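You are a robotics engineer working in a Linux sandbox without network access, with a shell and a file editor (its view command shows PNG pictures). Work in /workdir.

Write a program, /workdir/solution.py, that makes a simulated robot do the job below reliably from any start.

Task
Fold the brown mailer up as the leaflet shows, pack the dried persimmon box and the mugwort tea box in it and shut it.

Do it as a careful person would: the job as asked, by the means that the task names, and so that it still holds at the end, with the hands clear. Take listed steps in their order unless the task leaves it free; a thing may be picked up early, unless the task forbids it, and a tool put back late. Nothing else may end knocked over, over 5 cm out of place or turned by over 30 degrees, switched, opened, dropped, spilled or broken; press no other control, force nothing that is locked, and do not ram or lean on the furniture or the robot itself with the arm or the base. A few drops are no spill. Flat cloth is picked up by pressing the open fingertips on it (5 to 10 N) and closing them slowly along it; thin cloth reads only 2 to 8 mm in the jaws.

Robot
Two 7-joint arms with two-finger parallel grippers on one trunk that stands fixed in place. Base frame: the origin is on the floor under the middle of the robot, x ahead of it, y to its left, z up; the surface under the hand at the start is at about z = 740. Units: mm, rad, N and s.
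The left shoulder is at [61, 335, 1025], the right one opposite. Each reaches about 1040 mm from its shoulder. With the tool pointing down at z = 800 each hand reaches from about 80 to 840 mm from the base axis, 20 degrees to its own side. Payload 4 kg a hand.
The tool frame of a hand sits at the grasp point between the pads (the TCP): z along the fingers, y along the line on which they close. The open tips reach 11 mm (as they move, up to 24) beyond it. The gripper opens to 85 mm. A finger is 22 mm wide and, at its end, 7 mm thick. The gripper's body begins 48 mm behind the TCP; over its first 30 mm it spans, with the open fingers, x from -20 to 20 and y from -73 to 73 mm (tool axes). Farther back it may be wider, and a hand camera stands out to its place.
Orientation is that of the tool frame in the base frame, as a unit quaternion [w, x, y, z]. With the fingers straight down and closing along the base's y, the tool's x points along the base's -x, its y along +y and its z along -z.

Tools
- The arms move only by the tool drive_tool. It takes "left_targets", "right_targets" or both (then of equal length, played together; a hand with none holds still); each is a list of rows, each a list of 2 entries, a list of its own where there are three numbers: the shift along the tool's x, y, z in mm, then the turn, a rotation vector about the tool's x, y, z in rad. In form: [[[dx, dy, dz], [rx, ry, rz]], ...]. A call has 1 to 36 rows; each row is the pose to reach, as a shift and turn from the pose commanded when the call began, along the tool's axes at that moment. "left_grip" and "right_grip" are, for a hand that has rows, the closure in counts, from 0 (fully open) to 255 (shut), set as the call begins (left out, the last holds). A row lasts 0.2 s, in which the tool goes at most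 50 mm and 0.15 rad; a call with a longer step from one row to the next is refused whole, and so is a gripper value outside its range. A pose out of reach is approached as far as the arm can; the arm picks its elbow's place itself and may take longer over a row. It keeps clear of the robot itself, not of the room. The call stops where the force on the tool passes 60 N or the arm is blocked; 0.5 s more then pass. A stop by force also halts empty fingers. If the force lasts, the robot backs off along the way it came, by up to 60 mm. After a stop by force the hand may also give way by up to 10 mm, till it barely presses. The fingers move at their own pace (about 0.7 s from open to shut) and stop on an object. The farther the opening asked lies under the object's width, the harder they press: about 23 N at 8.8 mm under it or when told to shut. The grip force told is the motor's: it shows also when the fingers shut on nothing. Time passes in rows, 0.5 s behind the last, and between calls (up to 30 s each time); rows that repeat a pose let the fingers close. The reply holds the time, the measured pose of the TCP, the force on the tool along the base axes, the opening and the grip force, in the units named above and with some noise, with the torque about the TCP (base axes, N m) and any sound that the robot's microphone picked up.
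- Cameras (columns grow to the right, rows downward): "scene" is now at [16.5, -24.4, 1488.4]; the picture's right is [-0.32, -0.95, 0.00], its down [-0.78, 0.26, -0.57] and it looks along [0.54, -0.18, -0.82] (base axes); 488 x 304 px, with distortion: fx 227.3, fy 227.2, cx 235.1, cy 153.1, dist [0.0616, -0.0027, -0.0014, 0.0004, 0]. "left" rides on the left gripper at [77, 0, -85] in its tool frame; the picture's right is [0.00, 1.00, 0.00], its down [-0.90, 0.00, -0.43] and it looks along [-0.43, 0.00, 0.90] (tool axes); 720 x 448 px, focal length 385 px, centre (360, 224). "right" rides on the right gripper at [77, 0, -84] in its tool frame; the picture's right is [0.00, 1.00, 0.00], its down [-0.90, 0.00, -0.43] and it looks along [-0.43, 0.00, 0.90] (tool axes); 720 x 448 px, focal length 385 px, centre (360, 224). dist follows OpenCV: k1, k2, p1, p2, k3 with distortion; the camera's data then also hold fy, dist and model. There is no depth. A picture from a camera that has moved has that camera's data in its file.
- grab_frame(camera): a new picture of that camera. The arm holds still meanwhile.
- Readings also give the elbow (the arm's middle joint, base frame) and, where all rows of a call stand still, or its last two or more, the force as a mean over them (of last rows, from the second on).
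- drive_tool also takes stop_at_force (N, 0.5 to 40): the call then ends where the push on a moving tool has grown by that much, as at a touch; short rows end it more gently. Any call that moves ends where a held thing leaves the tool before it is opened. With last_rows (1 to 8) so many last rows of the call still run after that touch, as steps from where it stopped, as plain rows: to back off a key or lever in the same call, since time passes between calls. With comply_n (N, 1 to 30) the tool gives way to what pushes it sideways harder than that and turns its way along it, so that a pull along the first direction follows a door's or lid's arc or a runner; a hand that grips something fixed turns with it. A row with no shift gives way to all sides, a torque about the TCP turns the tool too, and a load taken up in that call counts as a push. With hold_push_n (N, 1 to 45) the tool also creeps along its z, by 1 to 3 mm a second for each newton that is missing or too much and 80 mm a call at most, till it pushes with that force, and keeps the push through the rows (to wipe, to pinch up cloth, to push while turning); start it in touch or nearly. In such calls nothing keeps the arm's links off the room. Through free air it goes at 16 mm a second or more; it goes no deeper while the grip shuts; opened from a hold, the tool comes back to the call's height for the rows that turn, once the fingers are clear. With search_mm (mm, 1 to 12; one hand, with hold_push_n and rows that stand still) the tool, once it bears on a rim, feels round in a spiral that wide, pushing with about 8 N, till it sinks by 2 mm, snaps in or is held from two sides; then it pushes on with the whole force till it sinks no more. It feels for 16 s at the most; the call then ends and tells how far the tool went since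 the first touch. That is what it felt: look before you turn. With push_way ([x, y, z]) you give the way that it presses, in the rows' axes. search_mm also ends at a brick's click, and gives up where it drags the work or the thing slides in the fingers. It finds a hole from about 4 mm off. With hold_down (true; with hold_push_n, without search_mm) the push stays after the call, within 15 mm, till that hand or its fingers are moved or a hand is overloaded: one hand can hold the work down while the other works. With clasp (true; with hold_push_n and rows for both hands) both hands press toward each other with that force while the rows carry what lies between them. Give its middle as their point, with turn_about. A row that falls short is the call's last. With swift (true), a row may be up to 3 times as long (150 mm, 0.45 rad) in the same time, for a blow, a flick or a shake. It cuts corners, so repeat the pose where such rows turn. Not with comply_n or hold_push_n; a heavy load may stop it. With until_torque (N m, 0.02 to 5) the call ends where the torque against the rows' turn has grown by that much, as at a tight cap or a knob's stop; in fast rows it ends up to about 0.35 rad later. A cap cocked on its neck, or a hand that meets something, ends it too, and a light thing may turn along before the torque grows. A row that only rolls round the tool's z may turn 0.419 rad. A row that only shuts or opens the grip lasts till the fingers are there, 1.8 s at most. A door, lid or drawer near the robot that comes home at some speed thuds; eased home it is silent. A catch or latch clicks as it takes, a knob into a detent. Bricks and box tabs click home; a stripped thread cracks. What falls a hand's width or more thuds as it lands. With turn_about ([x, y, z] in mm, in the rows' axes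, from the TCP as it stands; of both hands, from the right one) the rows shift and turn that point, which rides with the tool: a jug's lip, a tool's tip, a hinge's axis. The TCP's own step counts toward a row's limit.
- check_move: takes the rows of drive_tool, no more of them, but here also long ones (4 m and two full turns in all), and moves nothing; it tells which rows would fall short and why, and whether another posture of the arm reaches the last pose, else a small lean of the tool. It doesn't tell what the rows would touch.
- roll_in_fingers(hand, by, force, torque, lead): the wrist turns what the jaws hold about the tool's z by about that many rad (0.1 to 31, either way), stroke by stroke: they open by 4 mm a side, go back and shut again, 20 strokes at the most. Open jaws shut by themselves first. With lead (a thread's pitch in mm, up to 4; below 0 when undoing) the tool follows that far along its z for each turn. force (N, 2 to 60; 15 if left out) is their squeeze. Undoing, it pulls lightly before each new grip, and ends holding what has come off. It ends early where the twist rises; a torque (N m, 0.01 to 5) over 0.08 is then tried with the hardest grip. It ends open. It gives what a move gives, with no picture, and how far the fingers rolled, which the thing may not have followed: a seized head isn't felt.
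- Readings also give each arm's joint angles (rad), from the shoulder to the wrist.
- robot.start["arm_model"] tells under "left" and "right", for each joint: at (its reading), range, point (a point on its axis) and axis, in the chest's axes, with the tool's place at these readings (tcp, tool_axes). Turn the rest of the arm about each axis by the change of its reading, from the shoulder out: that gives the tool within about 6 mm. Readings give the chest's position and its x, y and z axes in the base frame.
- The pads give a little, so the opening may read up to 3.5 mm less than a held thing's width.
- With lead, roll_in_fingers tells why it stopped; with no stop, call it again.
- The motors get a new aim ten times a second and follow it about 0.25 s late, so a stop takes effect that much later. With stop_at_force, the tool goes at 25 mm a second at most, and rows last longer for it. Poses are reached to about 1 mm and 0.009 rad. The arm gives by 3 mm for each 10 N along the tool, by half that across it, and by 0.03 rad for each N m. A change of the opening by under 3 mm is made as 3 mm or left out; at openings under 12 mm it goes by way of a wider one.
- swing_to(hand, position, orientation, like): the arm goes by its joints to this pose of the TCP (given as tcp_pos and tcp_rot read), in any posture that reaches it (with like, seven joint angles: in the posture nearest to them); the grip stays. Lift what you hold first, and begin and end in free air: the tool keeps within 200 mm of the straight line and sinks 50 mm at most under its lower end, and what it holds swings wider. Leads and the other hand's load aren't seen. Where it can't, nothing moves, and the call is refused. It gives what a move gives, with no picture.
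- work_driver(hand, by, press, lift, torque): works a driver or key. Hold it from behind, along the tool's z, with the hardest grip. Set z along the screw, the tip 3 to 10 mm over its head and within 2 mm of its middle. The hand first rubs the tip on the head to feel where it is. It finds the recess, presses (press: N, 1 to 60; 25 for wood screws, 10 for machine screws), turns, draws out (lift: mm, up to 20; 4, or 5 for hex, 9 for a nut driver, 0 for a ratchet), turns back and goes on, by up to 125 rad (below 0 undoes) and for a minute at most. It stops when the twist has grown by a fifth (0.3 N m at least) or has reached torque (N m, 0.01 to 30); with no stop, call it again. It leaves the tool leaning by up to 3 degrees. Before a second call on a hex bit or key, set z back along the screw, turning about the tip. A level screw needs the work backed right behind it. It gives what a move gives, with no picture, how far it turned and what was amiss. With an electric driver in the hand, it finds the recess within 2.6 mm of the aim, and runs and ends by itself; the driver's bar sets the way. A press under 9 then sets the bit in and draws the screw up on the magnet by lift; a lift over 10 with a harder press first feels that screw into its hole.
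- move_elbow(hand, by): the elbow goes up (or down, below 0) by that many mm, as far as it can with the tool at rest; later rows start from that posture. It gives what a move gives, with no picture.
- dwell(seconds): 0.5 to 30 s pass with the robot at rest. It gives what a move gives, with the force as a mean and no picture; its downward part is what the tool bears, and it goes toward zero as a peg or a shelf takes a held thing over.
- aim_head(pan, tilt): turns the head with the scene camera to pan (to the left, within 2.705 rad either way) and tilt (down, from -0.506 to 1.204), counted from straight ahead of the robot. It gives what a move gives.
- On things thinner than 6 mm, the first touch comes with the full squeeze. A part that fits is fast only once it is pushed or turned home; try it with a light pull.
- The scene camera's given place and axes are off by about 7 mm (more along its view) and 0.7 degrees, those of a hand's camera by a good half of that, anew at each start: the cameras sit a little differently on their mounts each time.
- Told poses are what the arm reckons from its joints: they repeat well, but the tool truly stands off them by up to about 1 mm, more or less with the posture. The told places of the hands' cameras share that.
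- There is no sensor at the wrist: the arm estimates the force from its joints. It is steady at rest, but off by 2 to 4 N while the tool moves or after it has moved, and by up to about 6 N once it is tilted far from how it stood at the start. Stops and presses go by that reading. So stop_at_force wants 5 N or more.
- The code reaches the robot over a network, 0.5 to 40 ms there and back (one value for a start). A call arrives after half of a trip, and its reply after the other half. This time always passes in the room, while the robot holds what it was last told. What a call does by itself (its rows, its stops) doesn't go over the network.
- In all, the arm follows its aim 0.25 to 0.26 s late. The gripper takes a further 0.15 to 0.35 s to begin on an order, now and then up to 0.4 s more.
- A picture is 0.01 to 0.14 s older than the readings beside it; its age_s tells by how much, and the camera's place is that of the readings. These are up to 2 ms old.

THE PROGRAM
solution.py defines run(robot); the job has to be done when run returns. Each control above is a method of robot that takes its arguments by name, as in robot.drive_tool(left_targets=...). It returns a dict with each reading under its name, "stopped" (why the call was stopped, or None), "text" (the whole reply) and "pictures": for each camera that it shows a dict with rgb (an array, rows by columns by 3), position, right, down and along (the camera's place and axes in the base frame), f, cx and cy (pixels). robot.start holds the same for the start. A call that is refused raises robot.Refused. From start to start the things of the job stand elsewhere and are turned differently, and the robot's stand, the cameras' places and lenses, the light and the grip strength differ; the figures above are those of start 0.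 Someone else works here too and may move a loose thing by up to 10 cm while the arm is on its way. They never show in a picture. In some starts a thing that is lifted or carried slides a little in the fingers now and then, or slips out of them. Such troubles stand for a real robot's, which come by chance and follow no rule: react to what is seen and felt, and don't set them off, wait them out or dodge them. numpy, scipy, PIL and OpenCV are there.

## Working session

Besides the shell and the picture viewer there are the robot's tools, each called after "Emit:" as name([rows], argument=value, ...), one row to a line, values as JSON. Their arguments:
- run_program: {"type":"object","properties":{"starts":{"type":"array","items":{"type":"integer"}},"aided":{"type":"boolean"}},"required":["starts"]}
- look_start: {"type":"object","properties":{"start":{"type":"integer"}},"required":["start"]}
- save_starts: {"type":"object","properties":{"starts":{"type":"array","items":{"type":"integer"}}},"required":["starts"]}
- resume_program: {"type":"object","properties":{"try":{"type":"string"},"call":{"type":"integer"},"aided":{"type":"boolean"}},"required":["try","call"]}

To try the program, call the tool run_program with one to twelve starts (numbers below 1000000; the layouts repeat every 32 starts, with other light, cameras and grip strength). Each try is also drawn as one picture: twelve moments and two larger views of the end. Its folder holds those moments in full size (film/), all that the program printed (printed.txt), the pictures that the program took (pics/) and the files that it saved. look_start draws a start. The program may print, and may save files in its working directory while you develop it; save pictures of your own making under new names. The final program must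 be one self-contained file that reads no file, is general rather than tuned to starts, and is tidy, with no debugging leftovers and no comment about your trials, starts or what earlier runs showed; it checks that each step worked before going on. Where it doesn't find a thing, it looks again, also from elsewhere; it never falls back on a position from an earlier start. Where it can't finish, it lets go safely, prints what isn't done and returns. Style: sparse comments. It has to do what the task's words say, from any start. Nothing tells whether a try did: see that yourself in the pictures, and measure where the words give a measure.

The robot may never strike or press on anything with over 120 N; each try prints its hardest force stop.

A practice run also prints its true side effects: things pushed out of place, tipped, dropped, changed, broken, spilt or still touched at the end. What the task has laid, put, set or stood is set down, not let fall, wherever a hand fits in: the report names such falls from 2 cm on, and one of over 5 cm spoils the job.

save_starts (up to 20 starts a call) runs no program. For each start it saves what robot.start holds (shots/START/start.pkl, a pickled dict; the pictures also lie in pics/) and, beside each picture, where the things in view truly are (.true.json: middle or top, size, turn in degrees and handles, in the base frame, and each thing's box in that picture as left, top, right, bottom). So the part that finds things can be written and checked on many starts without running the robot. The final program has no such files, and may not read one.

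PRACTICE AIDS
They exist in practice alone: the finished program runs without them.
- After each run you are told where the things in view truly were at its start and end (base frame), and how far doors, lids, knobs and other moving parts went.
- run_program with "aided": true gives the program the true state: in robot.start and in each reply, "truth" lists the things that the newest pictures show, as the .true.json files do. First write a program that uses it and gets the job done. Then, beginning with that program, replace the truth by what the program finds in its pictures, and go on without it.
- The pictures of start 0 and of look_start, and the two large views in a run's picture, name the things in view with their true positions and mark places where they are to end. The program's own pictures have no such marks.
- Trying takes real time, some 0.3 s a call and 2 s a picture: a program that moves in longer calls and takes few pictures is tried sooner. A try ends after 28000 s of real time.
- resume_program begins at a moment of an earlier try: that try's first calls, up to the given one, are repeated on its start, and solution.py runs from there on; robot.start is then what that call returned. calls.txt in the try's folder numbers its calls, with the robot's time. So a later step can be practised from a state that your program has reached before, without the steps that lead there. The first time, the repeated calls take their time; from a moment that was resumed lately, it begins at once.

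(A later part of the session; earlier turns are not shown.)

Emit:
run_program(starts=[87,88,89,90,91,92,93,94,95,96,98,102], aided=true)

```text
start 87: the program ran to its end; ended at 723 s after 322 calls; force stops 0; side effects: parcel left side is still touched; parcel left inner is still touched; picture: runs/068_start87/film.png
truly, at the start (base frame, mm): brown mailer middle [568.0, -170.0, 741.0], turned -110.0 degrees; dried persimmon box middle [680.0, 195.0, 750.0], turned -90.0 degrees; brown mailer inside top [572.0, -172.0, 743.0], turned -110.0 degrees; mugwort tea box middle [680.0, -475.0, 749.0], turned -90.0 degrees; brown mailer right inner wall middle [501.0, -358.0, 741.0], turned to 0.0 degrees (shut 90.0, open 0.0); brown mailer right wall top middle [512.0, -325.0, 741.0], turned to 0.0 degrees (shut 90.0, open 0.0); brown mailer right outer wall middle [524.0, -293.0, 741.0], turned to -0.0 degrees (shut 90.0, open 0.0); brown mailer right back ear middle [611.0, -314.0, 741.0], turned to 0.0 degrees (shut 90.0, open 0.0); brown mailer right front ear middle [443.0, -254.0, 741.0], turned to -0.0 degrees (shut 90.0, open 0.0); brown mailer right lid wing middle [700.0, -335.0, 741.0], turned to 0.0 degrees (shut 90.0, open 0.0); brown mailer back wall middle [654.0, -201.0, 741.0], turned to -0.0 degrees (shut 90.0, open 0.0); brown mailer front wall middle [483.0, -140.0, 741.0], turned to 0.0 degrees (shut 90.0, open 0.0); brown mailer lid middle [737.0, -231.0, 741.0], turned to -0.0 degrees (shut 90.0, open 0.0)
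truly, at the end (base frame, mm): brown mailer middle [520.0, -45.0, 742.0], turned -87.0 degrees; dried persimmon box middle [522.0, -35.0, 753.0], turned -86.0 degrees; brown mailer inside top [524.0, -45.0, 743.0], turned -87.0 degrees; mugwort tea box middle [522.0, -55.0, 772.0], turned -88.0 degrees; brown mailer left front ear middle [482.0, 48.0, 772.0], turned to 89.5 degrees (shut 90.0, open 0.0); brown mailer left wall top middle [515.0, 50.0, 804.0], turned to 92.3 degrees (shut 90.0, open 0.0); brown mailer left outer wall middle [515.0, 53.0, 773.0], turned to 89.6 degrees (shut 90.0, open 0.0); brown mailer left inner wall middle [515.0, 47.0, 773.0], turned to 88.2 degrees (shut 90.0, open 0.0); brown mailer left back ear middle [548.0, 52.0, 772.0], turned to 89.5 degrees (shut 90.0, open 0.0); brown mailer front wall middle [461.0, -48.0, 773.0], turned to 89.6 degrees (shut 90.0, open 0.0); brown mailer left lid wing middle [585.0, 69.0, 862.0], turned to -0.6 degrees (shut 90.0, open 0.0); brown mailer back wall middle [580.0, -42.0, 773.0], turned to 89.3 degrees (shut 90.0, open 0.0); brown mailer lid middle [590.0, -41.0, 861.0], turned to -9.5 degrees (shut 90.0, open 0.0); brown mailer right lid wing middle [596.0, -152.0, 862.0], turned to 0.1 degrees (shut 90.0, open 0.0); brown mailer right front ear middle [493.0, -142.0, 772.0], turned to 89.5 degrees (shut 90.0, open 0.0); brown mailer right inner wall middle [525.0, -136.0, 774.0], turned to 89.3 degrees (shut 90.0, open 0.0)
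truly, parts that move: brown mailer right inner wall turns from 90 (shut) to 0 (open) degrees: 0 at the start, 0 to 107.8 on the way, 89.3 at the end; brown mailer right wall top turns from 90 (shut) to 0 (open) degrees: 0 at the start, -0.1 to 99 on the way, 90 at the end; brown mailer right outer wall turns from 90 (shut) to 0 (open) degrees: -0 at the start, -0.1 to 90.4 on the way, 89.6 at the end; brown mailer right back ear turns from 90 (shut) to 0 (open) degrees: 0 at the start, -3.1 to 154.8 on the way, 89.5 at the end; brown mailer right front ear turns from 90 (shut) to 0 (open) degrees: -0 at the start, -0 to 157.7 on the way, 89.5 at the end; brown mailer right lid wing turns from 90 (shut) to 0 (open) degrees: 0 at the start, -12.5 to 73.1 on the way, 0.1 at the end; brown mailer back wall turns from 90 (shut) to 0 (open) degrees: -0 at the start, -0 to 136.1 on the way, 89.3 at the end; brown mailer front wall turns from 90 (shut) to 0 (open) degrees: 0 at the start, 0 to 130.6 on the way, 89.6 at the end
['f', 'far']
dropped dried persimmon box f
214 pack the dried persimmon box FAILED own drop
230 pack the dried persimmon box NOT DONE
242 pack the dried persimmon box FAILED the dried persimmon box cannot be got at
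256 pack the dried persimmon box NOT DONE
both packed

start 88: the program ran to its end; ended at 777 s after 345 calls; force stops 0; side effects: parcel left side is still touched; parcel left inner is still touched; dried persimmon box was let fall 4 cm into its place; picture: runs/068_start88/film.png
truly, at the start (base frame, mm): brown mailer middle [565.0, -83.0, 741.0], turned -106.0 degrees; dried persimmon box middle [644.0, 328.0, 750.0], turned -95.0 degrees; brown mailer inside top [569.0, -84.0, 743.0], turned -106.0 degrees; mugwort tea box middle [676.0, -358.0, 749.0], turned -93.0 degrees; brown mailer right inner wall middle [512.0, -275.0, 741.0], turned to 0.0 degrees (shut 90.0, open 0.0); brown mailer right wall top middle [521.0, -242.0, 741.0], turned to 0.0 degrees (shut 90.0, open 0.0); brown mailer right outer wall middle [530.0, -208.0, 741.0], turned to -0.0 degrees (shut 90.0, open 0.0); brown mailer right back ear middle [619.0, -224.0, 741.0], turned to 0.0 degrees (shut 90.0, open 0.0); brown mailer right front ear middle [447.0, -176.0, 741.0], turned to -0.0 degrees (shut 90.0, open 0.0); brown mailer right lid wing middle [709.0, -238.0, 741.0], turned to 0.0 degrees (shut 90.0, open 0.0); brown mailer left front ear middle [512.0, 58.0, 741.0], turned to -0.0 degrees (shut 90.0, open 0.0); brown mailer front wall middle [478.0, -59.0, 741.0], turned to 0.0 degrees (shut 90.0, open 0.0); brown mailer left outer wall middle [600.0, 42.0, 741.0], turned to -0.0 degrees (shut 90.0, open 0.0); brown mailer left wall top middle [610.0, 76.0, 741.0], turned to 0.0 degrees (shut 90.0, open 0.0); brown mailer back wall middle [653.0, -108.0, 741.0], turned to -0.0 degrees (shut 90.0, open 0.0); brown mailer left inner wall middle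 [619.0, 109.0, 741.0], turned to 0.0 degrees (shut 90.0, open 0.0)
truly, at the end (base frame, mm): brown mailer middle [516.0, -6.0, 741.0], turned -87.0 degrees; dried persimmon box middle [506.0, 21.0, 753.0], turned -87.0 degrees; brown mailer inside top [520.0, -5.0, 743.0], turned -87.0 degrees; mugwort tea box middle [519.0, -15.0, 772.0], turned -87.0 degrees; brown mailer left front ear middle [479.0, 88.0, 772.0], turned to 89.5 degrees (shut 90.0, open 0.0); brown mailer left wall top middle [511.0, 89.0, 804.0], turned to 91.1 degrees (shut 90.0, open 0.0); brown mailer left inner wall middle [512.0, 86.0, 773.0], turned to 89.3 degrees (shut 90.0, open 0.0); brown mailer left outer wall middle [511.0, 93.0, 773.0], turned to 89.6 degrees (shut 90.0, open 0.0); brown mailer left back ear middle [545.0, 91.0, 772.0], turned to 89.5 degrees (shut 90.0, open 0.0); brown mailer front wall middle [457.0, -9.0, 773.0], turned to 89.7 degrees (shut 90.0, open 0.0); brown mailer left lid wing middle [576.0, 108.0, 862.0], turned to 0.1 degrees (shut 90.0, open 0.0); brown mailer back wall middle [576.0, -3.0, 773.0], turned to 89.3 degrees (shut 90.0, open 0.0); brown mailer lid middle [582.0, -2.0, 862.0], turned to -5.1 degrees (shut 90.0, open 0.0); brown mailer right lid wing middle [587.0, -112.0, 862.0], turned to 2.5 degrees (shut 90.0, open 0.0); brown mailer right front ear middle [489.0, -102.0, 772.0], turned to 89.5 degrees (shut 90.0, open 0.0); brown mailer right inner wall middle [521.0, -97.0, 773.0], turned to 88.8 degrees (shut 90.0, open 0.0)
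truly, parts that move: brown mailer right inner wall turns from 90 (shut) to 0 (open) degrees: 0 at the start, 0 to 109.1 on the way, 88.8 at the end; brown mailer right wall top turns from 90 (shut) to 0 (open) degrees: 0 at the start, -0.1 to 98.9 on the way, 90.6 at the end; brown mailer right outer wall turns from 90 (shut) to 0 (open) degrees: -0 at the start, -0.1 to 90.4 on the way, 89.6 at the end; brown mailer right back ear turns from 90 (shut) to 0 (open) degrees: 0 at the start, -2.1 to 154.6 on the way, 89.5 at the end; brown mailer right front ear turns from 90 (shut) to 0 (open) degrees: -0 at the start, -0 to 156.4 on the way, 89.5 at the end; brown mailer right lid wing turns from 90 (shut) to 0 (open) degrees: 0 at the start, -9.7 to 73.4 on the way, 2.5 at the end; brown mailer left front ear turns from 90 (shut) to 0 (open) degrees: -0 at the start, -0 to 153.4 on the way, 89.5 at the end; brown mailer front wall turns from 90 (shut) to 0 (open) degrees: 0 at the start, 0 to 129.5 on the way, 89.7 at the end
['g', 'e']
dropped dried persimmon box g
214 pack the dried persimmon box FAILED own drop
228 pack the dried persimmon box NOT DONE
240 pack the dried persimmon box FAILED the dried persimmon box cannot be got at
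dropped mugwort tea box e
273 pack the mugwort tea box FAILED own drop
287 pack the mugwort tea box NOT DONE
307 pack the mugwort tea box FAILED the mugwort tea box cannot be got at
321 pack the mugwort tea box NOT DONE
both packed

start 89: the program ran to its end; ended at 698 s after 303 calls; force stops 0; side effects: none; picture: runs/068_start89/film.png
truly, at the start (base frame, mm): brown mailer middle [602.0, 36.0, 741.0], turned -115.0 degrees; dried persimmon box middle [680.0, 395.0, 750.0], turned -90.0 degrees; brown mailer inside top [605.0, 34.0, 743.0], turned -115.0 degrees; mugwort tea box middle [677.0, -261.0, 749.0], turned -94.0 degrees; brown mailer left front ear middle [573.0, 184.0, 741.0], turned to -0.0 degrees (shut 90.0, open 0.0); brown mailer right inner wall middle [517.0, -144.0, 741.0], turned to 0.0 degrees (shut 90.0, open 0.0); brown mailer right front ear middle [469.0, -36.0, 741.0], turned to -0.0 degrees (shut 90.0, open 0.0); brown mailer right wall top middle [532.0, -113.0, 741.0], turned to 0.0 degrees (shut 90.0, open 0.0); brown mailer right outer wall middle [546.0, -82.0, 741.0], turned to -0.0 degrees (shut 90.0, open 0.0); brown mailer front wall middle [520.0, 74.0, 741.0], turned to 0.0 degrees (shut 90.0, open 0.0); brown mailer left wall top middle [672.0, 185.0, 741.0], turned to 0.0 degrees (shut 90.0, open 0.0); brown mailer left inner wall middle [687.0, 216.0, 741.0], turned to 0.0 degrees (shut 90.0, open 0.0); brown mailer left outer wall middle [657.0, 153.0, 741.0], turned to -0.0 degrees (shut 90.0, open 0.0); brown mailer right back ear middle [631.0, -112.0, 741.0], turned to 0.0 degrees (shut 90.0, open 0.0); brown mailer back wall middle [684.0, -3.0, 741.0], turned to -0.0 degrees (shut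 90.0, open 0.0); brown mailer right lid wing middle [718.0, -141.0, 741.0], turned to 0.0 degrees (shut 90.0, open 0.0)
truly, at the end (base frame, mm): brown mailer middle [516.0, 32.0, 741.0], turned -87.0 degrees; dried persimmon box middle [518.0, 43.0, 753.0], turned -87.0 degrees; brown mailer inside top [520.0, 32.0, 743.0], turned -87.0 degrees; mugwort tea box middle [528.0, -7.0, 772.0], turned -87.0 degrees; brown mailer right lid wing middle [582.0, -76.0, 863.0], turned to 2.0 degrees (shut 90.0, open 0.0); brown mailer right wall top middle [520.0, -63.0, 804.0], turned to 91.9 degrees (shut 90.0, open 0.0); brown mailer right front ear middle [487.0, -65.0, 772.0], turned to 89.5 degrees (shut 90.0, open 0.0); brown mailer right outer wall middle [520.0, -67.0, 773.0], turned to 89.6 degrees (shut 90.0, open 0.0); brown mailer right inner wall middle [520.0, -60.0, 773.0], turned to 87.4 degrees (shut 90.0, open 0.0); brown mailer right back ear middle [553.0, -62.0, 772.0], turned to 89.5 degrees (shut 90.0, open 0.0); brown mailer tuck flap middle [581.0, 35.0, 947.0], turned to -0.1 degrees (shut 90.0, open 0.0); brown mailer left lid wing middle [573.0, 145.0, 863.0], turned to 0.1 degrees (shut 90.0, open 0.0); brown mailer lid middle [578.0, 35.0, 862.0], turned to -1.4 degrees (shut 90.0, open 0.0); brown mailer front wall middle [457.0, 29.0, 773.0], turned to 89.6 degrees (shut 90.0, open 0.0); brown mailer back wall middle [575.0, 35.0, 773.0], turned to 89.3 degrees (shut 90.0, open 0.0); brown mailer left wall top middle [511.0, 127.0, 804.0], turned to 91.0 degrees (shut 90.0, open 0.0)
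truly, parts that move: brown mailer left front ear turns from 90 (shut) to 0 (open) degrees: -0 at the start, -0 to 153.8 on the way, 89.5 at the end; brown mailer right inner wall turns from 90 (shut) to 0 (open) degrees: 0 at the start, 0 to 107.4 on the way, 87.4 at the end; brown mailer right front ear turns from 90 (shut) to 0 (open) degrees: -0 at the start, -0 to 158.6 on the way, 89.5 at the end; brown mailer right wall top turns from 90 (shut) to 0 (open) degrees: 0 at the start, -0.1 to 99 on the way, 91.9 at the end; brown mailer right outer wall turns from 90 (shut) to 0 (open) degrees: -0 at the start, -0.1 to 90.4 on the way, 89.6 at the end; brown mailer front wall turns from 90 (shut) to 0 (open) degrees: 0 at the start, 0 to 131.7 on the way, 89.6 at the end; brown mailer left wall top turns from 90 (shut) to 0 (open) degrees: 0 at the start, 0 to 98.5 on the way, 91 at the end; brown mailer left inner wall turns from 90 (shut) to 0 (open) degrees: 0 at the start, 0 to 109.1 on the way, 88.4 at the end
['far', 'f']
dropped mugwort tea box f
262 pack the mugwort tea box FAILED own drop
277 pack the mugwort tea box NOT DONE
289 pack the mugwort tea box FAILED the mugwort tea box cannot be got at
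both packed

start 90: the program ran to its end; ended at 647 s after 292 calls; force stops 0; side effects: none; picture: runs/068_start90/film.png
truly, at the start (base frame, mm): brown mailer middle [600.0, -165.0, 741.0], turned -87.0 degrees; dried persimmon box middle [729.0, 228.0, 750.0], turned -90.0 degrees; brown mailer inside top [604.0, -164.0, 743.0], turned -87.0 degrees; mugwort tea box middle [730.0, -425.0, 749.0], turned -90.0 degrees; brown mailer right front ear middle [519.0, -291.0, 741.0], turned to -0.0 degrees (shut 90.0, open 0.0); brown mailer right inner wall middle [612.0, -363.0, 741.0], turned to 0.0 degrees (shut 90.0, open 0.0); brown mailer right wall top middle [610.0, -329.0, 741.0], turned to 0.0 degrees (shut 90.0, open 0.0); brown mailer right outer wall middle [608.0, -294.0, 741.0], turned to -0.0 degrees (shut 90.0, open 0.0); brown mailer front wall middle [510.0, -170.0, 741.0], turned to 0.0 degrees (shut 90.0, open 0.0); brown mailer right back ear middle [697.0, -280.0, 741.0], turned to 0.0 degrees (shut 90.0, open 0.0); brown mailer back wall middle [691.0, -159.0, 741.0], turned to -0.0 degrees (shut 90.0, open 0.0)
truly, at the end (base frame, mm): brown mailer middle [569.0, -19.0, 741.0], turned -87.0 degrees; dried persimmon box middle [570.0, -7.0, 753.0], turned -86.0 degrees; brown mailer inside top [573.0, -19.0, 743.0], turned -87.0 degrees; mugwort tea box middle [572.0, -29.0, 772.0], turned -88.0 degrees; brown mailer right lid wing middle [636.0, -126.0, 863.0], turned to 2.3 degrees (shut 90.0, open 0.0); brown mailer right wall top middle [574.0, -114.0, 804.0], turned to 92.0 degrees (shut 90.0, open 0.0); brown mailer right outer wall middle [575.0, -117.0, 773.0], turned to 89.6 degrees (shut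 90.0, open 0.0); brown mailer right front ear middle [542.0, -116.0, 772.0], turned to 89.5 degrees (shut 90.0, open 0.0); brown mailer right inner wall middle [574.0, -110.0, 773.0], turned to 87.3 degrees (shut 90.0, open 0.0); brown mailer right back ear middle [607.0, -112.0, 772.0], turned to 89.5 degrees (shut 90.0, open 0.0); brown mailer tuck flap middle [634.0, -16.0, 947.0], turned to 0.1 degrees (shut 90.0, open 0.0); brown mailer lid middle [631.0, -16.0, 862.0], turned to -1.3 degrees (shut 90.0, open 0.0); brown mailer left lid wing middle [625.0, 95.0, 863.0], turned to 0.1 degrees (shut 90.0, open 0.0); brown mailer front wall middle [510.0, -22.0, 773.0], turned to 89.5 degrees (shut 90.0, open 0.0); brown mailer back wall middle [629.0, -16.0, 773.0], turned to 89.3 degrees (shut 90.0, open 0.0); brown mailer left wall top middle [564.0, 76.0, 804.0], turned to 91.3 degrees (shut 90.0, open 0.0)
truly, parts that move: brown mailer right front ear turns from 90 (shut) to 0 (open) degrees: -0 at the start, -0 to 158.1 on the way, 89.5 at the end; brown mailer right inner wall turns from 90 (shut) to 0 (open) degrees: 0 at the start, 0 to 107.4 on the way, 87.3 at the end; brown mailer right wall top turns from 90 (shut) to 0 (open) degrees: 0 at the start, -0.8 to 99.1 on the way, 92 at the end; brown mailer right outer wall turns from 90 (shut) to 0 (open) degrees: -0 at the start, -0.1 to 90.4 on the way, 89.6 at the end; brown mailer front wall turns from 90 (shut) to 0 (open) degrees: 0 at the start, 0 to 130.9 on the way, 89.5 at the end; brown mailer right back ear turns from 90 (shut) to 0 (open) degrees: 0 at the start, -0.1 to 156.5 on the way, 89.5 at the end; brown mailer back wall turns from 90 (shut) to 0 (open) degrees: -0 at the start, -0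 to 133.7 on the way, 89.3 at the end; brown mailer right lid wing turns from 90 (shut) to 0 (open) degrees: 0 at the start, -10.4 to 73 on the way, 2.3 at the end
['far', 'far']
278 pack the mugwort tea box NOT DONE
both packed

start 91: the program ran to its end; ended at 679 s after 295 calls; force stops 0; side effects: mugwort tea box was let fall 2 cm into its place; picture: runs/068_start91/film.png
truly, at the start (base frame, mm): brown mailer middle [607.0, -15.0, 741.0], turned -99.0 degrees; dried persimmon box middle [703.0, 323.0, 750.0], turned -90.0 degrees; brown mailer inside top [611.0, -16.0, 743.0], turned -99.0 degrees; mugwort tea box middle [730.0, -375.0, 749.0], turned -90.0 degrees; brown mailer left front ear middle [538.0, 118.0, 741.0], turned to -0.0 degrees (shut 90.0, open 0.0); brown mailer right inner wall middle [577.0, -212.0, 741.0], turned to 0.0 degrees (shut 90.0, open 0.0); brown mailer left inner wall middle [638.0, 182.0, 741.0], turned to 0.0 degrees (shut 90.0, open 0.0); brown mailer left wall top middle [633.0, 148.0, 741.0], turned to 0.0 degrees (shut 90.0, open 0.0); brown mailer right wall top middle [582.0, -178.0, 741.0], turned to 0.0 degrees (shut 90.0, open 0.0); brown mailer right front ear middle [501.0, -121.0, 741.0], turned to -0.0 degrees (shut 90.0, open 0.0); brown mailer left outer wall middle [627.0, 113.0, 741.0], turned to -0.0 degrees (shut 90.0, open 0.0); brown mailer right outer wall middle [587.0, -143.0, 741.0], turned to -0.0 degrees (shut 90.0, open 0.0); brown mailer front wall middle [518.0, -1.0, 741.0], turned to 0.0 degrees (shut 90.0, open 0.0); brown mailer right back ear middle [677.0, -148.0, 741.0], turned to 0.0 degrees (shut 90.0, open 0.0); brown mailer left back ear middle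 [714.0, 91.0, 741.0], turned to 0.0 degrees (shut 90.0, open 0.0); brown mailer back wall middle [697.0, -29.0, 741.0], turned to -0.0 degrees (shut 90.0, open 0.0)
truly, at the end (base frame, mm): brown mailer middle [567.0, -10.0, 741.0], turned -87.0 degrees; dried persimmon box middle [567.0, 1.0, 753.0], turned -87.0 degrees; brown mailer inside top [571.0, -9.0, 743.0], turned -87.0 degrees; mugwort tea box middle [560.0, -49.0, 772.0], turned -87.0 degrees; brown mailer right lid wing middle [639.0, -116.0, 862.0], turned to 1.4 degrees (shut 90.0, open 0.0); brown mailer right wall top middle [572.0, -105.0, 804.0], turned to 92.2 degrees (shut 90.0, open 0.0); brown mailer right outer wall middle [572.0, -108.0, 773.0], turned to 89.6 degrees (shut 90.0, open 0.0); brown mailer right front ear middle [539.0, -106.0, 772.0], turned to 89.5 degrees (shut 90.0, open 0.0); brown mailer right inner wall middle [572.0, -101.0, 773.0], turned to 87.1 degrees (shut 90.0, open 0.0); brown mailer right back ear middle [605.0, -103.0, 772.0], turned to 89.5 degrees (shut 90.0, open 0.0); brown mailer tuck flap middle [643.0, -5.0, 946.0], turned to 0.0 degrees (shut 90.0, open 0.0); brown mailer left lid wing middle [627.0, 104.0, 862.0], turned to -0.7 degrees (shut 90.0, open 0.0); brown mailer lid middle [633.0, -6.0, 862.0], turned to -6.5 degrees (shut 90.0, open 0.0); brown mailer front wall middle [508.0, -13.0, 773.0], turned to 89.6 degrees (shut 90.0, open 0.0); brown mailer back wall middle [626.0, -6.0, 773.0], turned to 89.6 degrees (shut 90.0, open 0.0); brown mailer left wall top middle [561.0, 85.0, 804.0], turned to 90.6 degrees (shut 90.0, open 0.0)
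truly, parts that move: brown mailer left front ear turns from 90 (shut) to 0 (open) degrees: -0 at the start, -0 to 154.3 on the way, 89.5 at the end; brown mailer right inner wall turns from 90 (shut) to 0 (open) degrees: 0 at the start, 0 to 108.2 on the way, 87.1 at the end; brown mailer left inner wall turns from 90 (shut) to 0 (open) degrees: 0 at the start, 0 to 109.1 on the way, 88.8 at the end; brown mailer left wall top turns from 90 (shut) to 0 (open) degrees: 0 at the start, -0.4 to 99.1 on the way, 90.6 at the end; brown mailer right wall top turns from 90 (shut) to 0 (open) degrees: 0 at the start, -0.1 to 98.9 on the way, 92.2 at the end; brown mailer right front ear turns from 90 (shut) to 0 (open) degrees: -0 at the start, -0 to 157.3 on the way, 89.5 at the end; brown mailer left outer wall turns from 90 (shut) to 0 (open) degrees: -0 at the start, -0.1 to 90.4 on the way, 89.6 at the end; brown mailer right outer wall turns from 90 (shut) to 0 (open) degrees: -0 at the start, -0.1 to 90.4 on the way, 89.6 at the end
['far', 'g']
dropped mugwort tea box g
255 pack the mugwort tea box FAILED own drop
269 pack the mugwort tea box NOT DONE
281 pack the mugwort tea box FAILED the mugwort tea box cannot be got at
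both packed

start 92: the program ran to its end; ended at 875 s after 390 calls; force stops 0; side effects: none; picture: runs/068_start92/film.png
truly, at the start (base frame, mm): brown mailer middle [545.0, -153.0, 741.0], turned -102.0 degrees; dried persimmon box middle [680.0, 245.0, 750.0], turned -90.0 degrees; brown mailer inside top [548.0, -154.0, 743.0], turned -102.0 degrees; mugwort tea box middle [680.0, -425.0, 749.0], turned -90.0 degrees; brown mailer left front ear middle [484.0, -16.0, 741.0], turned to -0.0 degrees (shut 90.0, open 0.0); brown mailer front wall middle [456.0, -134.0, 741.0], turned to 0.0 degrees (shut 90.0, open 0.0); brown mailer left wall top middle [580.0, 8.0, 741.0], turned to 0.0 degrees (shut 90.0, open 0.0); brown mailer left outer wall middle [573.0, -26.0, 741.0], turned to -0.0 degrees (shut 90.0, open 0.0); brown mailer left inner wall middle [587.0, 41.0, 741.0], turned to 0.0 degrees (shut 90.0, open 0.0); brown mailer left back ear middle [658.0, -54.0, 741.0], turned to 0.0 degrees (shut 90.0, open 0.0); brown mailer right front ear middle [431.0, -252.0, 741.0], turned to -0.0 degrees (shut 90.0, open 0.0)
truly, at the end (base frame, mm): brown mailer middle [516.0, -3.0, 741.0], turned -88.0 degrees; dried persimmon box middle [517.0, 10.0, 753.0], turned -88.0 degrees; brown mailer inside top [520.0, -2.0, 743.0], turned -88.0 degrees; mugwort tea box middle [513.0, -81.0, 802.0], turned -88.0 degrees; brown mailer left lid wing middle [583.0, 110.0, 862.0], turned to -1.1 degrees (shut 90.0, open 0.0); brown mailer right lid wing middle [589.0, -111.0, 862.0], turned to 1.9 degrees (shut 90.0, open 0.0); brown mailer right wall top middle [520.0, -98.0, 805.0], turned to 90.0 degrees (shut 90.0, open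 0.0); brown mailer left wall top middle [513.0, 93.0, 805.0], turned to 89.1 degrees (shut 90.0, open 0.0); brown mailer right back ear middle [553.0, -97.0, 772.0], turned to 89.5 degrees (shut 90.0, open 0.0); brown mailer right outer wall middle [520.0, -101.0, 773.0], turned to 89.6 degrees (shut 90.0, open 0.0); brown mailer left outer wall middle [513.0, 96.0, 773.0], turned to 89.6 degrees (shut 90.0, open 0.0); brown mailer tuck flap middle [601.0, 0.0, 945.0], turned to 0.1 degrees (shut 90.0, open 0.0); brown mailer right inner wall middle [520.0, -94.0, 774.0], turned to 89.4 degrees (shut 90.0, open 0.0); brown mailer left inner wall middle [513.0, 89.0, 774.0], turned to 90.2 degrees (shut 90.0, open 0.0); brown mailer right front ear middle [487.0, -99.0, 772.0], turned to 89.5 degrees (shut 90.0, open 0.0); brown mailer lid middle [586.0, 0.0, 861.0], turned to -9.9 degrees (shut 90.0, open 0.0)
truly, parts that move: brown mailer left front ear turns from 90 (shut) to 0 (open) degrees: -0 at the start, -0 to 156.2 on the way, 89.5 at the end; brown mailer front wall turns from 90 (shut) to 0 (open) degrees: 0 at the start, 0 to 130.8 on the way, 89.7 at the end; brown mailer left wall top turns from 90 (shut) to 0 (open) degrees: 0 at the start, -0.5 to 99.4 on the way, 89.1 at the end; brown mailer left outer wall turns from 90 (shut) to 0 (open) degrees: -0 at the start, -0.1 to 90.4 on the way, 89.6 at the end; brown mailer left inner wall turns from 90 (shut) to 0 (open) degrees: 0 at the start, 0 to 109.4 on the way, 90.2 at the end; brown mailer left back ear turns from 90 (shut) to 0 (open) degrees: 0 at the start, -1.9 to 151.7 on the way, 89.5 at the end; brown mailer right front ear turns from 90 (shut) to 0 (open) degrees: -0 at the start, -0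 to 156.9 on the way, 89.5 at the end; brown mailer right inner wall turns from 90 (shut) to 0 (open) degrees: 0 at the start, 0 to 107.2 on the way, 89.4 at the end
['e', 'f']
dropped dried persimmon box e
215 pack the dried persimmon box FAILED own drop
229 pack the dried persimmon box NOT DONE
241 pack the dried persimmon box FAILED the dried persimmon box cannot be got at
255 pack the dried persimmon box NOT DONE
dropped mugwort tea box f
301 pack the mugwort tea box FAILED own drop
317 pack the mugwort tea box NOT DONE
329 pack the mugwort tea box FAILED the mugwort tea box cannot be got at
343 pack the mugwort tea box NOT DONE
355 pack the mugwort tea box FAILED the mugwort tea box cannot be got at
369 pack the mugwort tea box NOT DONE
381 pack the mugwort tea box FAILED the mugwort tea box cannot be got at
Gave up, since the mugwort tea box cannot be got at. Not done: pack the mugwort tea box; fold the tuck flap; fold the right wing; fold the left wing; shut the lid; press the lid home

start 93: the program ran to its end; ended at 741 s after 310 calls; force stops 0; side effects: parcel persimmons was dropped, not set down; dried persimmon box was let fall 7 cm into its place; picture: runs/068_start93/film.png
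truly, at the start (base frame, mm): brown mailer middle [594.0, -39.0, 741.0], turned -69.0 degrees; dried persimmon box middle [641.0, 375.0, 750.0], turned -89.0 degrees; brown mailer inside top [598.0, -38.0, 743.0], turned -69.0 degrees; mugwort tea box middle [680.0, -325.0, 749.0], turned -90.0 degrees; brown mailer left inner wall middle [523.0, 147.0, 741.0], turned to 0.0 degrees (shut 90.0, open 0.0); brown mailer left wall top middle [535.0, 115.0, 741.0], turned to 0.0 degrees (shut 90.0, open 0.0); brown mailer left outer wall middle [547.0, 82.0, 741.0], turned to -0.0 degrees (shut 90.0, open 0.0); brown mailer left back ear middle [634.0, 106.0, 741.0], turned to 0.0 degrees (shut 90.0, open 0.0); brown mailer left front ear middle [467.0, 42.0, 741.0], turned to -0.0 degrees (shut 90.0, open 0.0); brown mailer left lid wing middle [723.0, 129.0, 741.0], turned to 0.0 degrees (shut 90.0, open 0.0); brown mailer back wall middle [679.0, -7.0, 741.0], turned to -0.0 degrees (shut 90.0, open 0.0); brown mailer front wall middle [510.0, -72.0, 741.0], turned to 0.0 degrees (shut 90.0, open 0.0); brown mailer lid middle [762.0, 25.0, 741.0], turned to -0.0 degrees (shut 90.0, open 0.0)
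truly, at the end (base frame, mm): brown mailer middle [514.0, -5.0, 741.0], turned -86.0 degrees; dried persimmon box middle [507.0, 5.0, 753.0], turned -86.0 degrees; brown mailer inside top [518.0, -5.0, 743.0], turned -86.0 degrees; mugwort tea box middle [680.0, -325.0, 749.0], turned -90.0 degrees; brown mailer left lid wing middle [567.0, 109.0, 863.0], turned to 0.1 degrees (shut 90.0, open 0.0); brown mailer right lid wing middle [582.0, -111.0, 863.0], turned to 2.4 degrees (shut 90.0, open 0.0); brown mailer right wall top middle [521.0, -100.0, 804.0], turned to 90.6 degrees (shut 90.0, open 0.0); brown mailer left wall top middle [508.0, 90.0, 804.0], turned to 92.6 degrees (shut 90.0, open 0.0); brown mailer right outer wall middle [521.0, -104.0, 773.0], turned to 89.6 degrees (shut 90.0, open 0.0); brown mailer right back ear middle [554.0, -98.0, 772.0], turned to 89.5 degrees (shut 90.0, open 0.0); brown mailer left outer wall middle [508.0, 93.0, 773.0], turned to 89.6 degrees (shut 90.0, open 0.0); brown mailer tuck flap middle [577.0, -1.0, 947.0], turned to 0.1 degrees (shut 90.0, open 0.0); brown mailer right inner wall middle [521.0, -97.0, 773.0], turned to 88.8 degrees (shut 90.0, open 0.0); brown mailer left inner wall middle [508.0, 86.0, 773.0], turned to 86.7 degrees (shut 90.0, open 0.0); brown mailer right front ear middle [488.0, -103.0, 772.0], turned to 89.5 degrees (shut 90.0, open 0.0); brown mailer lid middle [575.0, -1.0, 862.0], turned to -0.9 degrees (shut 90.0, open 0.0)
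truly, parts that move: brown mailer left inner wall turns from 90 (shut) to 0 (open) degrees: 0 at the start, 0 to 109.9 on the way, 86.7 at the end; brown mailer left wall top turns from 90 (shut) to 0 (open) degrees: 0 at the start, 0 to 95.3 on the way, 92.6 at the end; brown mailer left outer wall turns from 90 (shut) to 0 (open) degrees: -0 at the start, -0.1 to 90.4 on the way, 89.6 at the end; brown mailer left back ear turns from 90 (shut) to 0 (open) degrees: 0 at the start, -0.9 to 155.6 on the way, 89.5 at the end; brown mailer left front ear turns from 90 (shut) to 0 (open) degrees: -0 at the start, -0 to 152.3 on the way, 89.5 at the end; brown mailer left lid wing turns from 90 (shut) to 0 (open) degrees: 0 at the start, 0 to 0.1 on the way, 0.1 at the end; brown mailer back wall turns from 90 (shut) to 0 (open) degrees: -0 at the start, -0 to 134.6 on the way, 89.6 at the end; brown mailer front wall turns from 90 (shut) to 0 (open) degrees: 0 at the start, 0 to 131.1 on the way, 89.6 at the end
['h', 'far']
dropped dried persimmon box h
223 pack the dried persimmon box FAILED own drop
237 pack the dried persimmon box NOT DONE
249 pack the dried persimmon box FAILED the dried persimmon box cannot be got at
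263 pack the dried persimmon box NOT DONE
275 pack the dried persimmon box FAILED the dried persimmon box cannot be got at
289 pack the dried persimmon box NOT DONE
301 pack the dried persimmon box FAILED the dried persimmon box cannot be got at
Gave up, since the dried persimmon box cannot be got at. Not done: pack the dried persimmon box; pack the mugwort tea box; fold the tuck flap; fold the right wing; fold the left wing; shut the lid; press the lid home

start 94: the program ran to its end; ended at 721 s after 312 calls; force stops 0; side effects: dried persimmon box was let fall 4 cm into its place; mugwort tea box was let fall 3 cm into its place; picture: runs/068_start94/film.png
truly, at the start (base frame, mm): brown mailer middle [568.0, -64.0, 741.0], turned -68.0 degrees; dried persimmon box middle [648.0, 320.0, 750.0], turned -93.0 degrees; brown mailer inside top [572.0, -62.0, 743.0], turned -68.0 degrees; mugwort tea box middle [676.0, -355.0, 749.0], turned -86.0 degrees; brown mailer right front ear middle [531.0, -209.0, 741.0], turned to -0.0 degrees (shut 90.0, open 0.0); brown mailer right outer wall middle [617.0, -184.0, 741.0], turned to -0.0 degrees (shut 90.0, open 0.0); brown mailer front wall middle [485.0, -98.0, 741.0], turned to 0.0 degrees (shut 90.0, open 0.0); brown mailer right wall top middle [630.0, -216.0, 741.0], turned to 0.0 degrees (shut 90.0, open 0.0); brown mailer right inner wall middle [643.0, -248.0, 741.0], turned to 0.0 degrees (shut 90.0, open 0.0); brown mailer left inner wall middle [493.0, 121.0, 741.0], turned to 0.0 degrees (shut 90.0, open 0.0); brown mailer left wall top middle [506.0, 89.0, 741.0], turned to 0.0 degrees (shut 90.0, open 0.0); brown mailer left outer wall middle [519.0, 57.0, 741.0], turned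 to -0.0 degrees (shut 90.0, open 0.0); brown mailer left front ear middle [440.0, 15.0, 741.0], turned to -0.0 degrees (shut 90.0, open 0.0); brown mailer right back ear middle [697.0, -142.0, 741.0], turned to 0.0 degrees (shut 90.0, open 0.0); brown mailer left back ear middle [605.0, 82.0, 741.0], turned to 0.0 degrees (shut 90.0, open 0.0); brown mailer back wall middle [652.0, -29.0, 741.0], turned to -0.0 degrees (shut 90.0, open 0.0)
truly, at the end (base frame, mm): brown mailer middle [516.0, 0.0, 741.0], turned -90.0 degrees; dried persimmon box middle [506.0, 28.0, 753.0], turned -89.0 degrees; brown mailer inside top [520.0, 0.0, 743.0], turned -90.0 degrees; mugwort tea box middle [511.0, -40.0, 770.0], turned -89.0 degrees; brown mailer right lid wing middle [581.0, -110.0, 862.0], turned to 2.0 degrees (shut 90.0, open 0.0); brown mailer right wall top middle [517.0, -95.0, 804.0], turned to 91.2 degrees (shut 90.0, open 0.0); brown mailer right outer wall middle [517.0, -98.0, 773.0], turned to 89.6 degrees (shut 90.0, open 0.0); brown mailer right front ear middle [484.0, -95.0, 772.0], turned to 89.5 degrees (shut 90.0, open 0.0); brown mailer right inner wall middle [517.0, -91.0, 773.0], turned to 88.2 degrees (shut 90.0, open 0.0); brown mailer right back ear middle [550.0, -95.0, 772.0], turned to 89.5 degrees (shut 90.0, open 0.0); brown mailer tuck flap middle [589.0, 1.0, 947.0], turned to 0.1 degrees (shut 90.0, open 0.0); brown mailer lid middle [581.0, 1.0, 862.0], turned to -5.1 degrees (shut 90.0, open 0.0); brown mailer left lid wing middle [580.0, 111.0, 862.0], turned to 0.1 degrees (shut 90.0, open 0.0); brown mailer front wall middle [457.0, 0.0, 773.0], turned to 89.7 degrees (shut 90.0, open 0.0); brown mailer back wall middle [575.0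, 1.0, 773.0], turned to 89.6 degrees (shut 90.0, open 0.0); brown mailer left wall top middle [515.0, 95.0, 804.0], turned to 91.0 degrees (shut 90.0, open 0.0)
truly, parts that move: brown mailer right front ear turns from 90 (shut) to 0 (open) degrees: -0 at the start, -0 to 157.8 on the way, 89.5 at the end; brown mailer right outer wall turns from 90 (shut) to 0 (open) degrees: -0 at the start, -0.1 to 90.4 on the way, 89.6 at the end; brown mailer front wall turns from 90 (shut) to 0 (open) degrees: 0 at the start, 0 to 131.5 on the way, 89.7 at the end; brown mailer right wall top turns from 90 (shut) to 0 (open) degrees: 0 at the start, -0.6 to 99.4 on the way, 91.2 at the end; brown mailer right inner wall turns from 90 (shut) to 0 (open) degrees: 0 at the start, 0 to 109.5 on the way, 88.2 at the end; brown mailer left inner wall turns from 90 (shut) to 0 (open) degrees: 0 at the start, 0 to 109.3 on the way, 88.4 at the end; brown mailer left wall top turns from 90 (shut) to 0 (open) degrees: 0 at the start, -0.1 to 98.6 on the way, 91 at the end; brown mailer left outer wall turns from 90 (shut) to 0 (open) degrees: -0 at the start, -0.1 to 90.4 on the way, 89.6 at the end
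['g', 'g']
dropped dried persimmon box g
213 pack the dried persimmon box FAILED own drop
227 pack the dried persimmon box NOT DONE
239 pack the dried persimmon box FAILED the dried persimmon box cannot be got at
dropped mugwort tea box g
272 pack the mugwort tea box FAILED own drop
286 pack the mugwort tea box NOT DONE
298 pack the mugwort tea box FAILED the mugwort tea box cannot be got at
both packed

start 95: the program ran to its end; ended at 725 s after 310 calls; force stops 0; side effects: dried persimmon box was let fall 2 cm into its place; picture: runs/068_start95/film.png
truly, at the start (base frame, mm): brown mailer middle [612.0, -33.0, 741.0], turned -111.0 degrees; dried persimmon box middle [680.0, 295.0, 750.0], turned -90.0 degrees; brown mailer inside top [616.0, -34.0, 743.0], turned -111.0 degrees; mugwort tea box middle [680.0, -375.0, 749.0], turned -90.0 degrees; brown mailer right front ear middle [485.0, -113.0, 741.0], turned to -0.0 degrees (shut 90.0, open 0.0); brown mailer right inner wall middle [540.0, -218.0, 741.0], turned to 0.0 degrees (shut 90.0, open 0.0); brown mailer right wall top middle [553.0, -186.0, 741.0], turned to 0.0 degrees (shut 90.0, open 0.0); brown mailer right outer wall middle [565.0, -154.0, 741.0], turned to -0.0 degrees (shut 90.0, open 0.0); brown mailer front wall middle [528.0, 0.0, 741.0], turned to 0.0 degrees (shut 90.0, open 0.0); brown mailer right back ear middle [652.0, -178.0, 741.0], turned to 0.0 degrees (shut 90.0, open 0.0)
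truly, at the end (base frame, mm): brown mailer middle [519.0, -7.0, 741.0], turned -86.0 degrees; dried persimmon box middle [509.0, 20.0, 753.0], turned -86.0 degrees; brown mailer inside top [523.0, -7.0, 743.0], turned -86.0 degrees; mugwort tea box middle [680.0, -375.0, 749.0], turned -90.0 degrees; brown mailer left lid wing middle [579.0, 108.0, 862.0], turned to 0.4 degrees (shut 90.0, open 0.0); brown mailer right lid wing middle [595.0, -112.0, 862.0], turned to 1.1 degrees (shut 90.0, open 0.0); brown mailer right wall top middle [526.0, -102.0, 805.0], turned to 88.8 degrees (shut 90.0, open 0.0); brown mailer left wall top middle [512.0, 88.0, 804.0], turned to 93.0 degrees (shut 90.0, open 0.0); brown mailer right outer wall middle [526.0, -105.0, 773.0], turned to 89.6 degrees (shut 90.0, open 0.0); brown mailer right back ear middle [559.0, -100.0, 772.0], turned to 89.5 degrees (shut 90.0, open 0.0); brown mailer left outer wall middle [512.0, 91.0, 773.0], turned to 89.6 degrees (shut 90.0, open 0.0); brown mailer tuck flap middle [600.0, -1.0, 946.0], turned to 0.1 degrees (shut 90.0, open 0.0); brown mailer right inner wall middle [526.0, -98.0, 774.0], turned to 90.5 degrees (shut 90.0, open 0.0); brown mailer left inner wall middle [513.0, 84.0, 773.0], turned to 86.4 degrees (shut 90.0, open 0.0); brown mailer right front ear middle [493.0, -104.0, 772.0], turned to 89.5 degrees (shut 90.0, open 0.0); brown mailer lid middle [587.0, -2.0, 861.0], turned to -8.4 degrees (shut 90.0, open 0.0)
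truly, parts that move: brown mailer right front ear turns from 90 (shut) to 0 (open) degrees: -0 at the start, -0 to 155.6 on the way, 89.5 at the end; brown mailer right inner wall turns from 90 (shut) to 0 (open) degrees: 0 at the start, 0 to 109.6 on the way, 90.5 at the end; brown mailer right wall top turns from 90 (shut) to 0 (open) degrees: 0 at the start, -0.1 to 98.9 on the way, 88.8 at the end; brown mailer right outer wall turns from 90 (shut) to 0 (open) degrees: -0 at the start, -0 to 90.4 on the way, 89.6 at the end; brown mailer front wall turns from 90 (shut) to 0 (open) degrees: 0 at the start, 0 to 129.3 on the way, 89.6 at the end; brown mailer right back ear turns from 90 (shut) to 0 (open) degrees: 0 at the start, -3.3 to 153.1 on the way, 89.5 at the end; brown mailer right lid wing turns from 90 (shut) to 0 (open) degrees: 0 at the start, -10.9 to 70.9 on the way, 1.1 at the end; brown mailer lid turns from 90 (shut) to 0 (open) degrees: -0 at the start, -20.7 to -0 on the way, -8.4 at the end
['g', 'b']
dropped dried persimmon box g
223 pack the dried persimmon box FAILED own drop
237 pack the dried persimmon box NOT DONE
249 pack the dried persimmon box FAILED the dried persimmon box cannot be got at
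263 pack the dried persimmon box NOT DONE
275 pack the dried persimmon box FAILED the dried persimmon box cannot be got at
289 pack the dried persimmon box NOT DONE
301 pack the dried persimmon box FAILED the dried persimmon box cannot be got at
Gave up, since the dried persimmon box cannot be got at. Not done: pack the dried persimmon box; pack the mugwort tea box; fold the tuck flap; fold the right wing; fold the left wing; shut the lid; press the lid home

start 96: the program ran to its end; ended at 714 s after 315 calls; force stops 0; side effects: parcel tea was dropped, not set down; mugwort tea box was let fall 5 cm into its place; picture: runs/068_start96/film.png
truly, at the start (base frame, mm): brown mailer middle [563.0, -145.0, 741.0], turned -92.0 degrees; dried persimmon box middle [677.0, 229.0, 750.0], turned -89.0 degrees; brown mailer inside top [567.0, -145.0, 743.0], turned -92.0 degrees; mugwort tea box middle [677.0, -423.0, 749.0], turned -91.0 degrees; brown mailer right wall top middle [558.0, -310.0, 741.0], turned to 0.0 degrees (shut 90.0, open 0.0); brown mailer right inner wall middle [557.0, -344.0, 741.0], turned to 0.0 degrees (shut 90.0, open 0.0); brown mailer right outer wall middle [559.0, -275.0, 741.0], turned to -0.0 degrees (shut 90.0, open 0.0); brown mailer right front ear middle [470.0, -263.0, 741.0], turned to -0.0 degrees (shut 90.0, open 0.0); brown mailer right back ear middle [649.0, -269.0, 741.0], turned to 0.0 degrees (shut 90.0, open 0.0); brown mailer front wall middle [473.0, -142.0, 741.0], turned to 0.0 degrees (shut 90.0, open 0.0); brown mailer back wall middle [654.0, -148.0, 741.0], turned to -0.0 degrees (shut 90.0, open 0.0); brown mailer right lid wing middle [740.0, -261.0, 741.0], turned to 0.0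 degrees (shut 90.0, open 0.0); brown mailer lid middle [742.0, -150.0, 741.0], turned to -0.0 degrees (shut 90.0, open 0.0); brown mailer left front ear middle [477.0, -21.0, 741.0], turned to -0.0 degrees (shut 90.0, open 0.0); brown mailer left outer wall middle [567.0, -15.0, 741.0], turned to -0.0 degrees (shut 90.0, open 0.0); brown mailer left back ear middle [656.0, -26.0, 741.0], turned to 0.0 degrees (shut 90.0, open 0.0)
truly, at the end (base frame, mm): brown mailer middle [521.0, -13.0, 741.0], turned -87.0 degrees; dried persimmon box middle [522.0, -2.0, 753.0], turned -87.0 degrees; brown mailer inside top [525.0, -13.0, 743.0], turned -87.0 degrees; mugwort tea box middle [517.0, -23.0, 772.0], turned -87.0 degrees; brown mailer right lid wing middle [595.0, -120.0, 862.0], turned to 2.2 degrees (shut 90.0, open 0.0); brown mailer right wall top middle [526.0, -108.0, 805.0], turned to 89.9 degrees (shut 90.0, open 0.0); brown mailer right outer wall middle [526.0, -112.0, 773.0], turned to 89.6 degrees (shut 90.0, open 0.0); brown mailer right front ear middle [493.0, -110.0, 772.0], turned to 89.5 degrees (shut 90.0, open 0.0); brown mailer right inner wall middle [526.0, -104.0, 774.0], turned to 89.4 degrees (shut 90.0, open 0.0); brown mailer right back ear middle [559.0, -107.0, 772.0], turned to 89.5 degrees (shut 90.0, open 0.0); brown mailer tuck flap middle [604.0, -9.0, 945.0], turned to 0.1 degrees (shut 90.0, open 0.0); brown mailer left lid wing middle [586.0, 100.0, 862.0], turned to -1.2 degrees (shut 90.0, open 0.0); brown mailer lid middle [590.0, -10.0, 861.0], turned to -8.8 degrees (shut 90.0, open 0.0); brown mailer front wall middle [462.0, -16.0, 773.0], turned to 89.5 degrees (shut 90.0, open 0.0); brown mailer back wall middle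 [581.0, -10.0, 773.0], turned to 89.4 degrees (shut 90.0, open 0.0); brown mailer left wall top middle [517.0, 82.0, 804.0], turned to 91.2 degrees (shut 90.0, open 0.0)
truly, parts that move: brown mailer right wall top turns from 90 (shut) to 0 (open) degrees: 0 at the start, -0.1 to 98.9 on the way, 89.9 at the end; brown mailer right inner wall turns from 90 (shut) to 0 (open) degrees: 0 at the start, 0 to 107.4 on the way, 89.4 at the end; brown mailer right outer wall turns from 90 (shut) to 0 (open) degrees: -0 at the start, -0.1 to 90.4 on the way, 89.6 at the end; brown mailer right front ear turns from 90 (shut) to 0 (open) degrees: -0 at the start, -0 to 156.3 on the way, 89.5 at the end; brown mailer right back ear turns from 90 (shut) to 0 (open) degrees: 0 at the start, -4.5 to 156.4 on the way, 89.5 at the end; brown mailer front wall turns from 90 (shut) to 0 (open) degrees: 0 at the start, 0 to 132.2 on the way, 89.5 at the end; brown mailer back wall turns from 90 (shut) to 0 (open) degrees: -0 at the start, -0 to 136.9 on the way, 89.4 at the end; brown mailer right lid wing turns from 90 (shut) to 0 (open) degrees: 0 at the start, -10.1 to 73.1 on the way, 2.2 at the end
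['e', 'h']
dropped dried persimmon box e
215 pack the dried persimmon box FAILED own drop
229 pack the dried persimmon box NOT DONE
241 pack the dried persimmon box FAILED the dried persimmon box cannot be got at
255 pack the dried persimmon box NOT DONE
dropped mugwort tea box h
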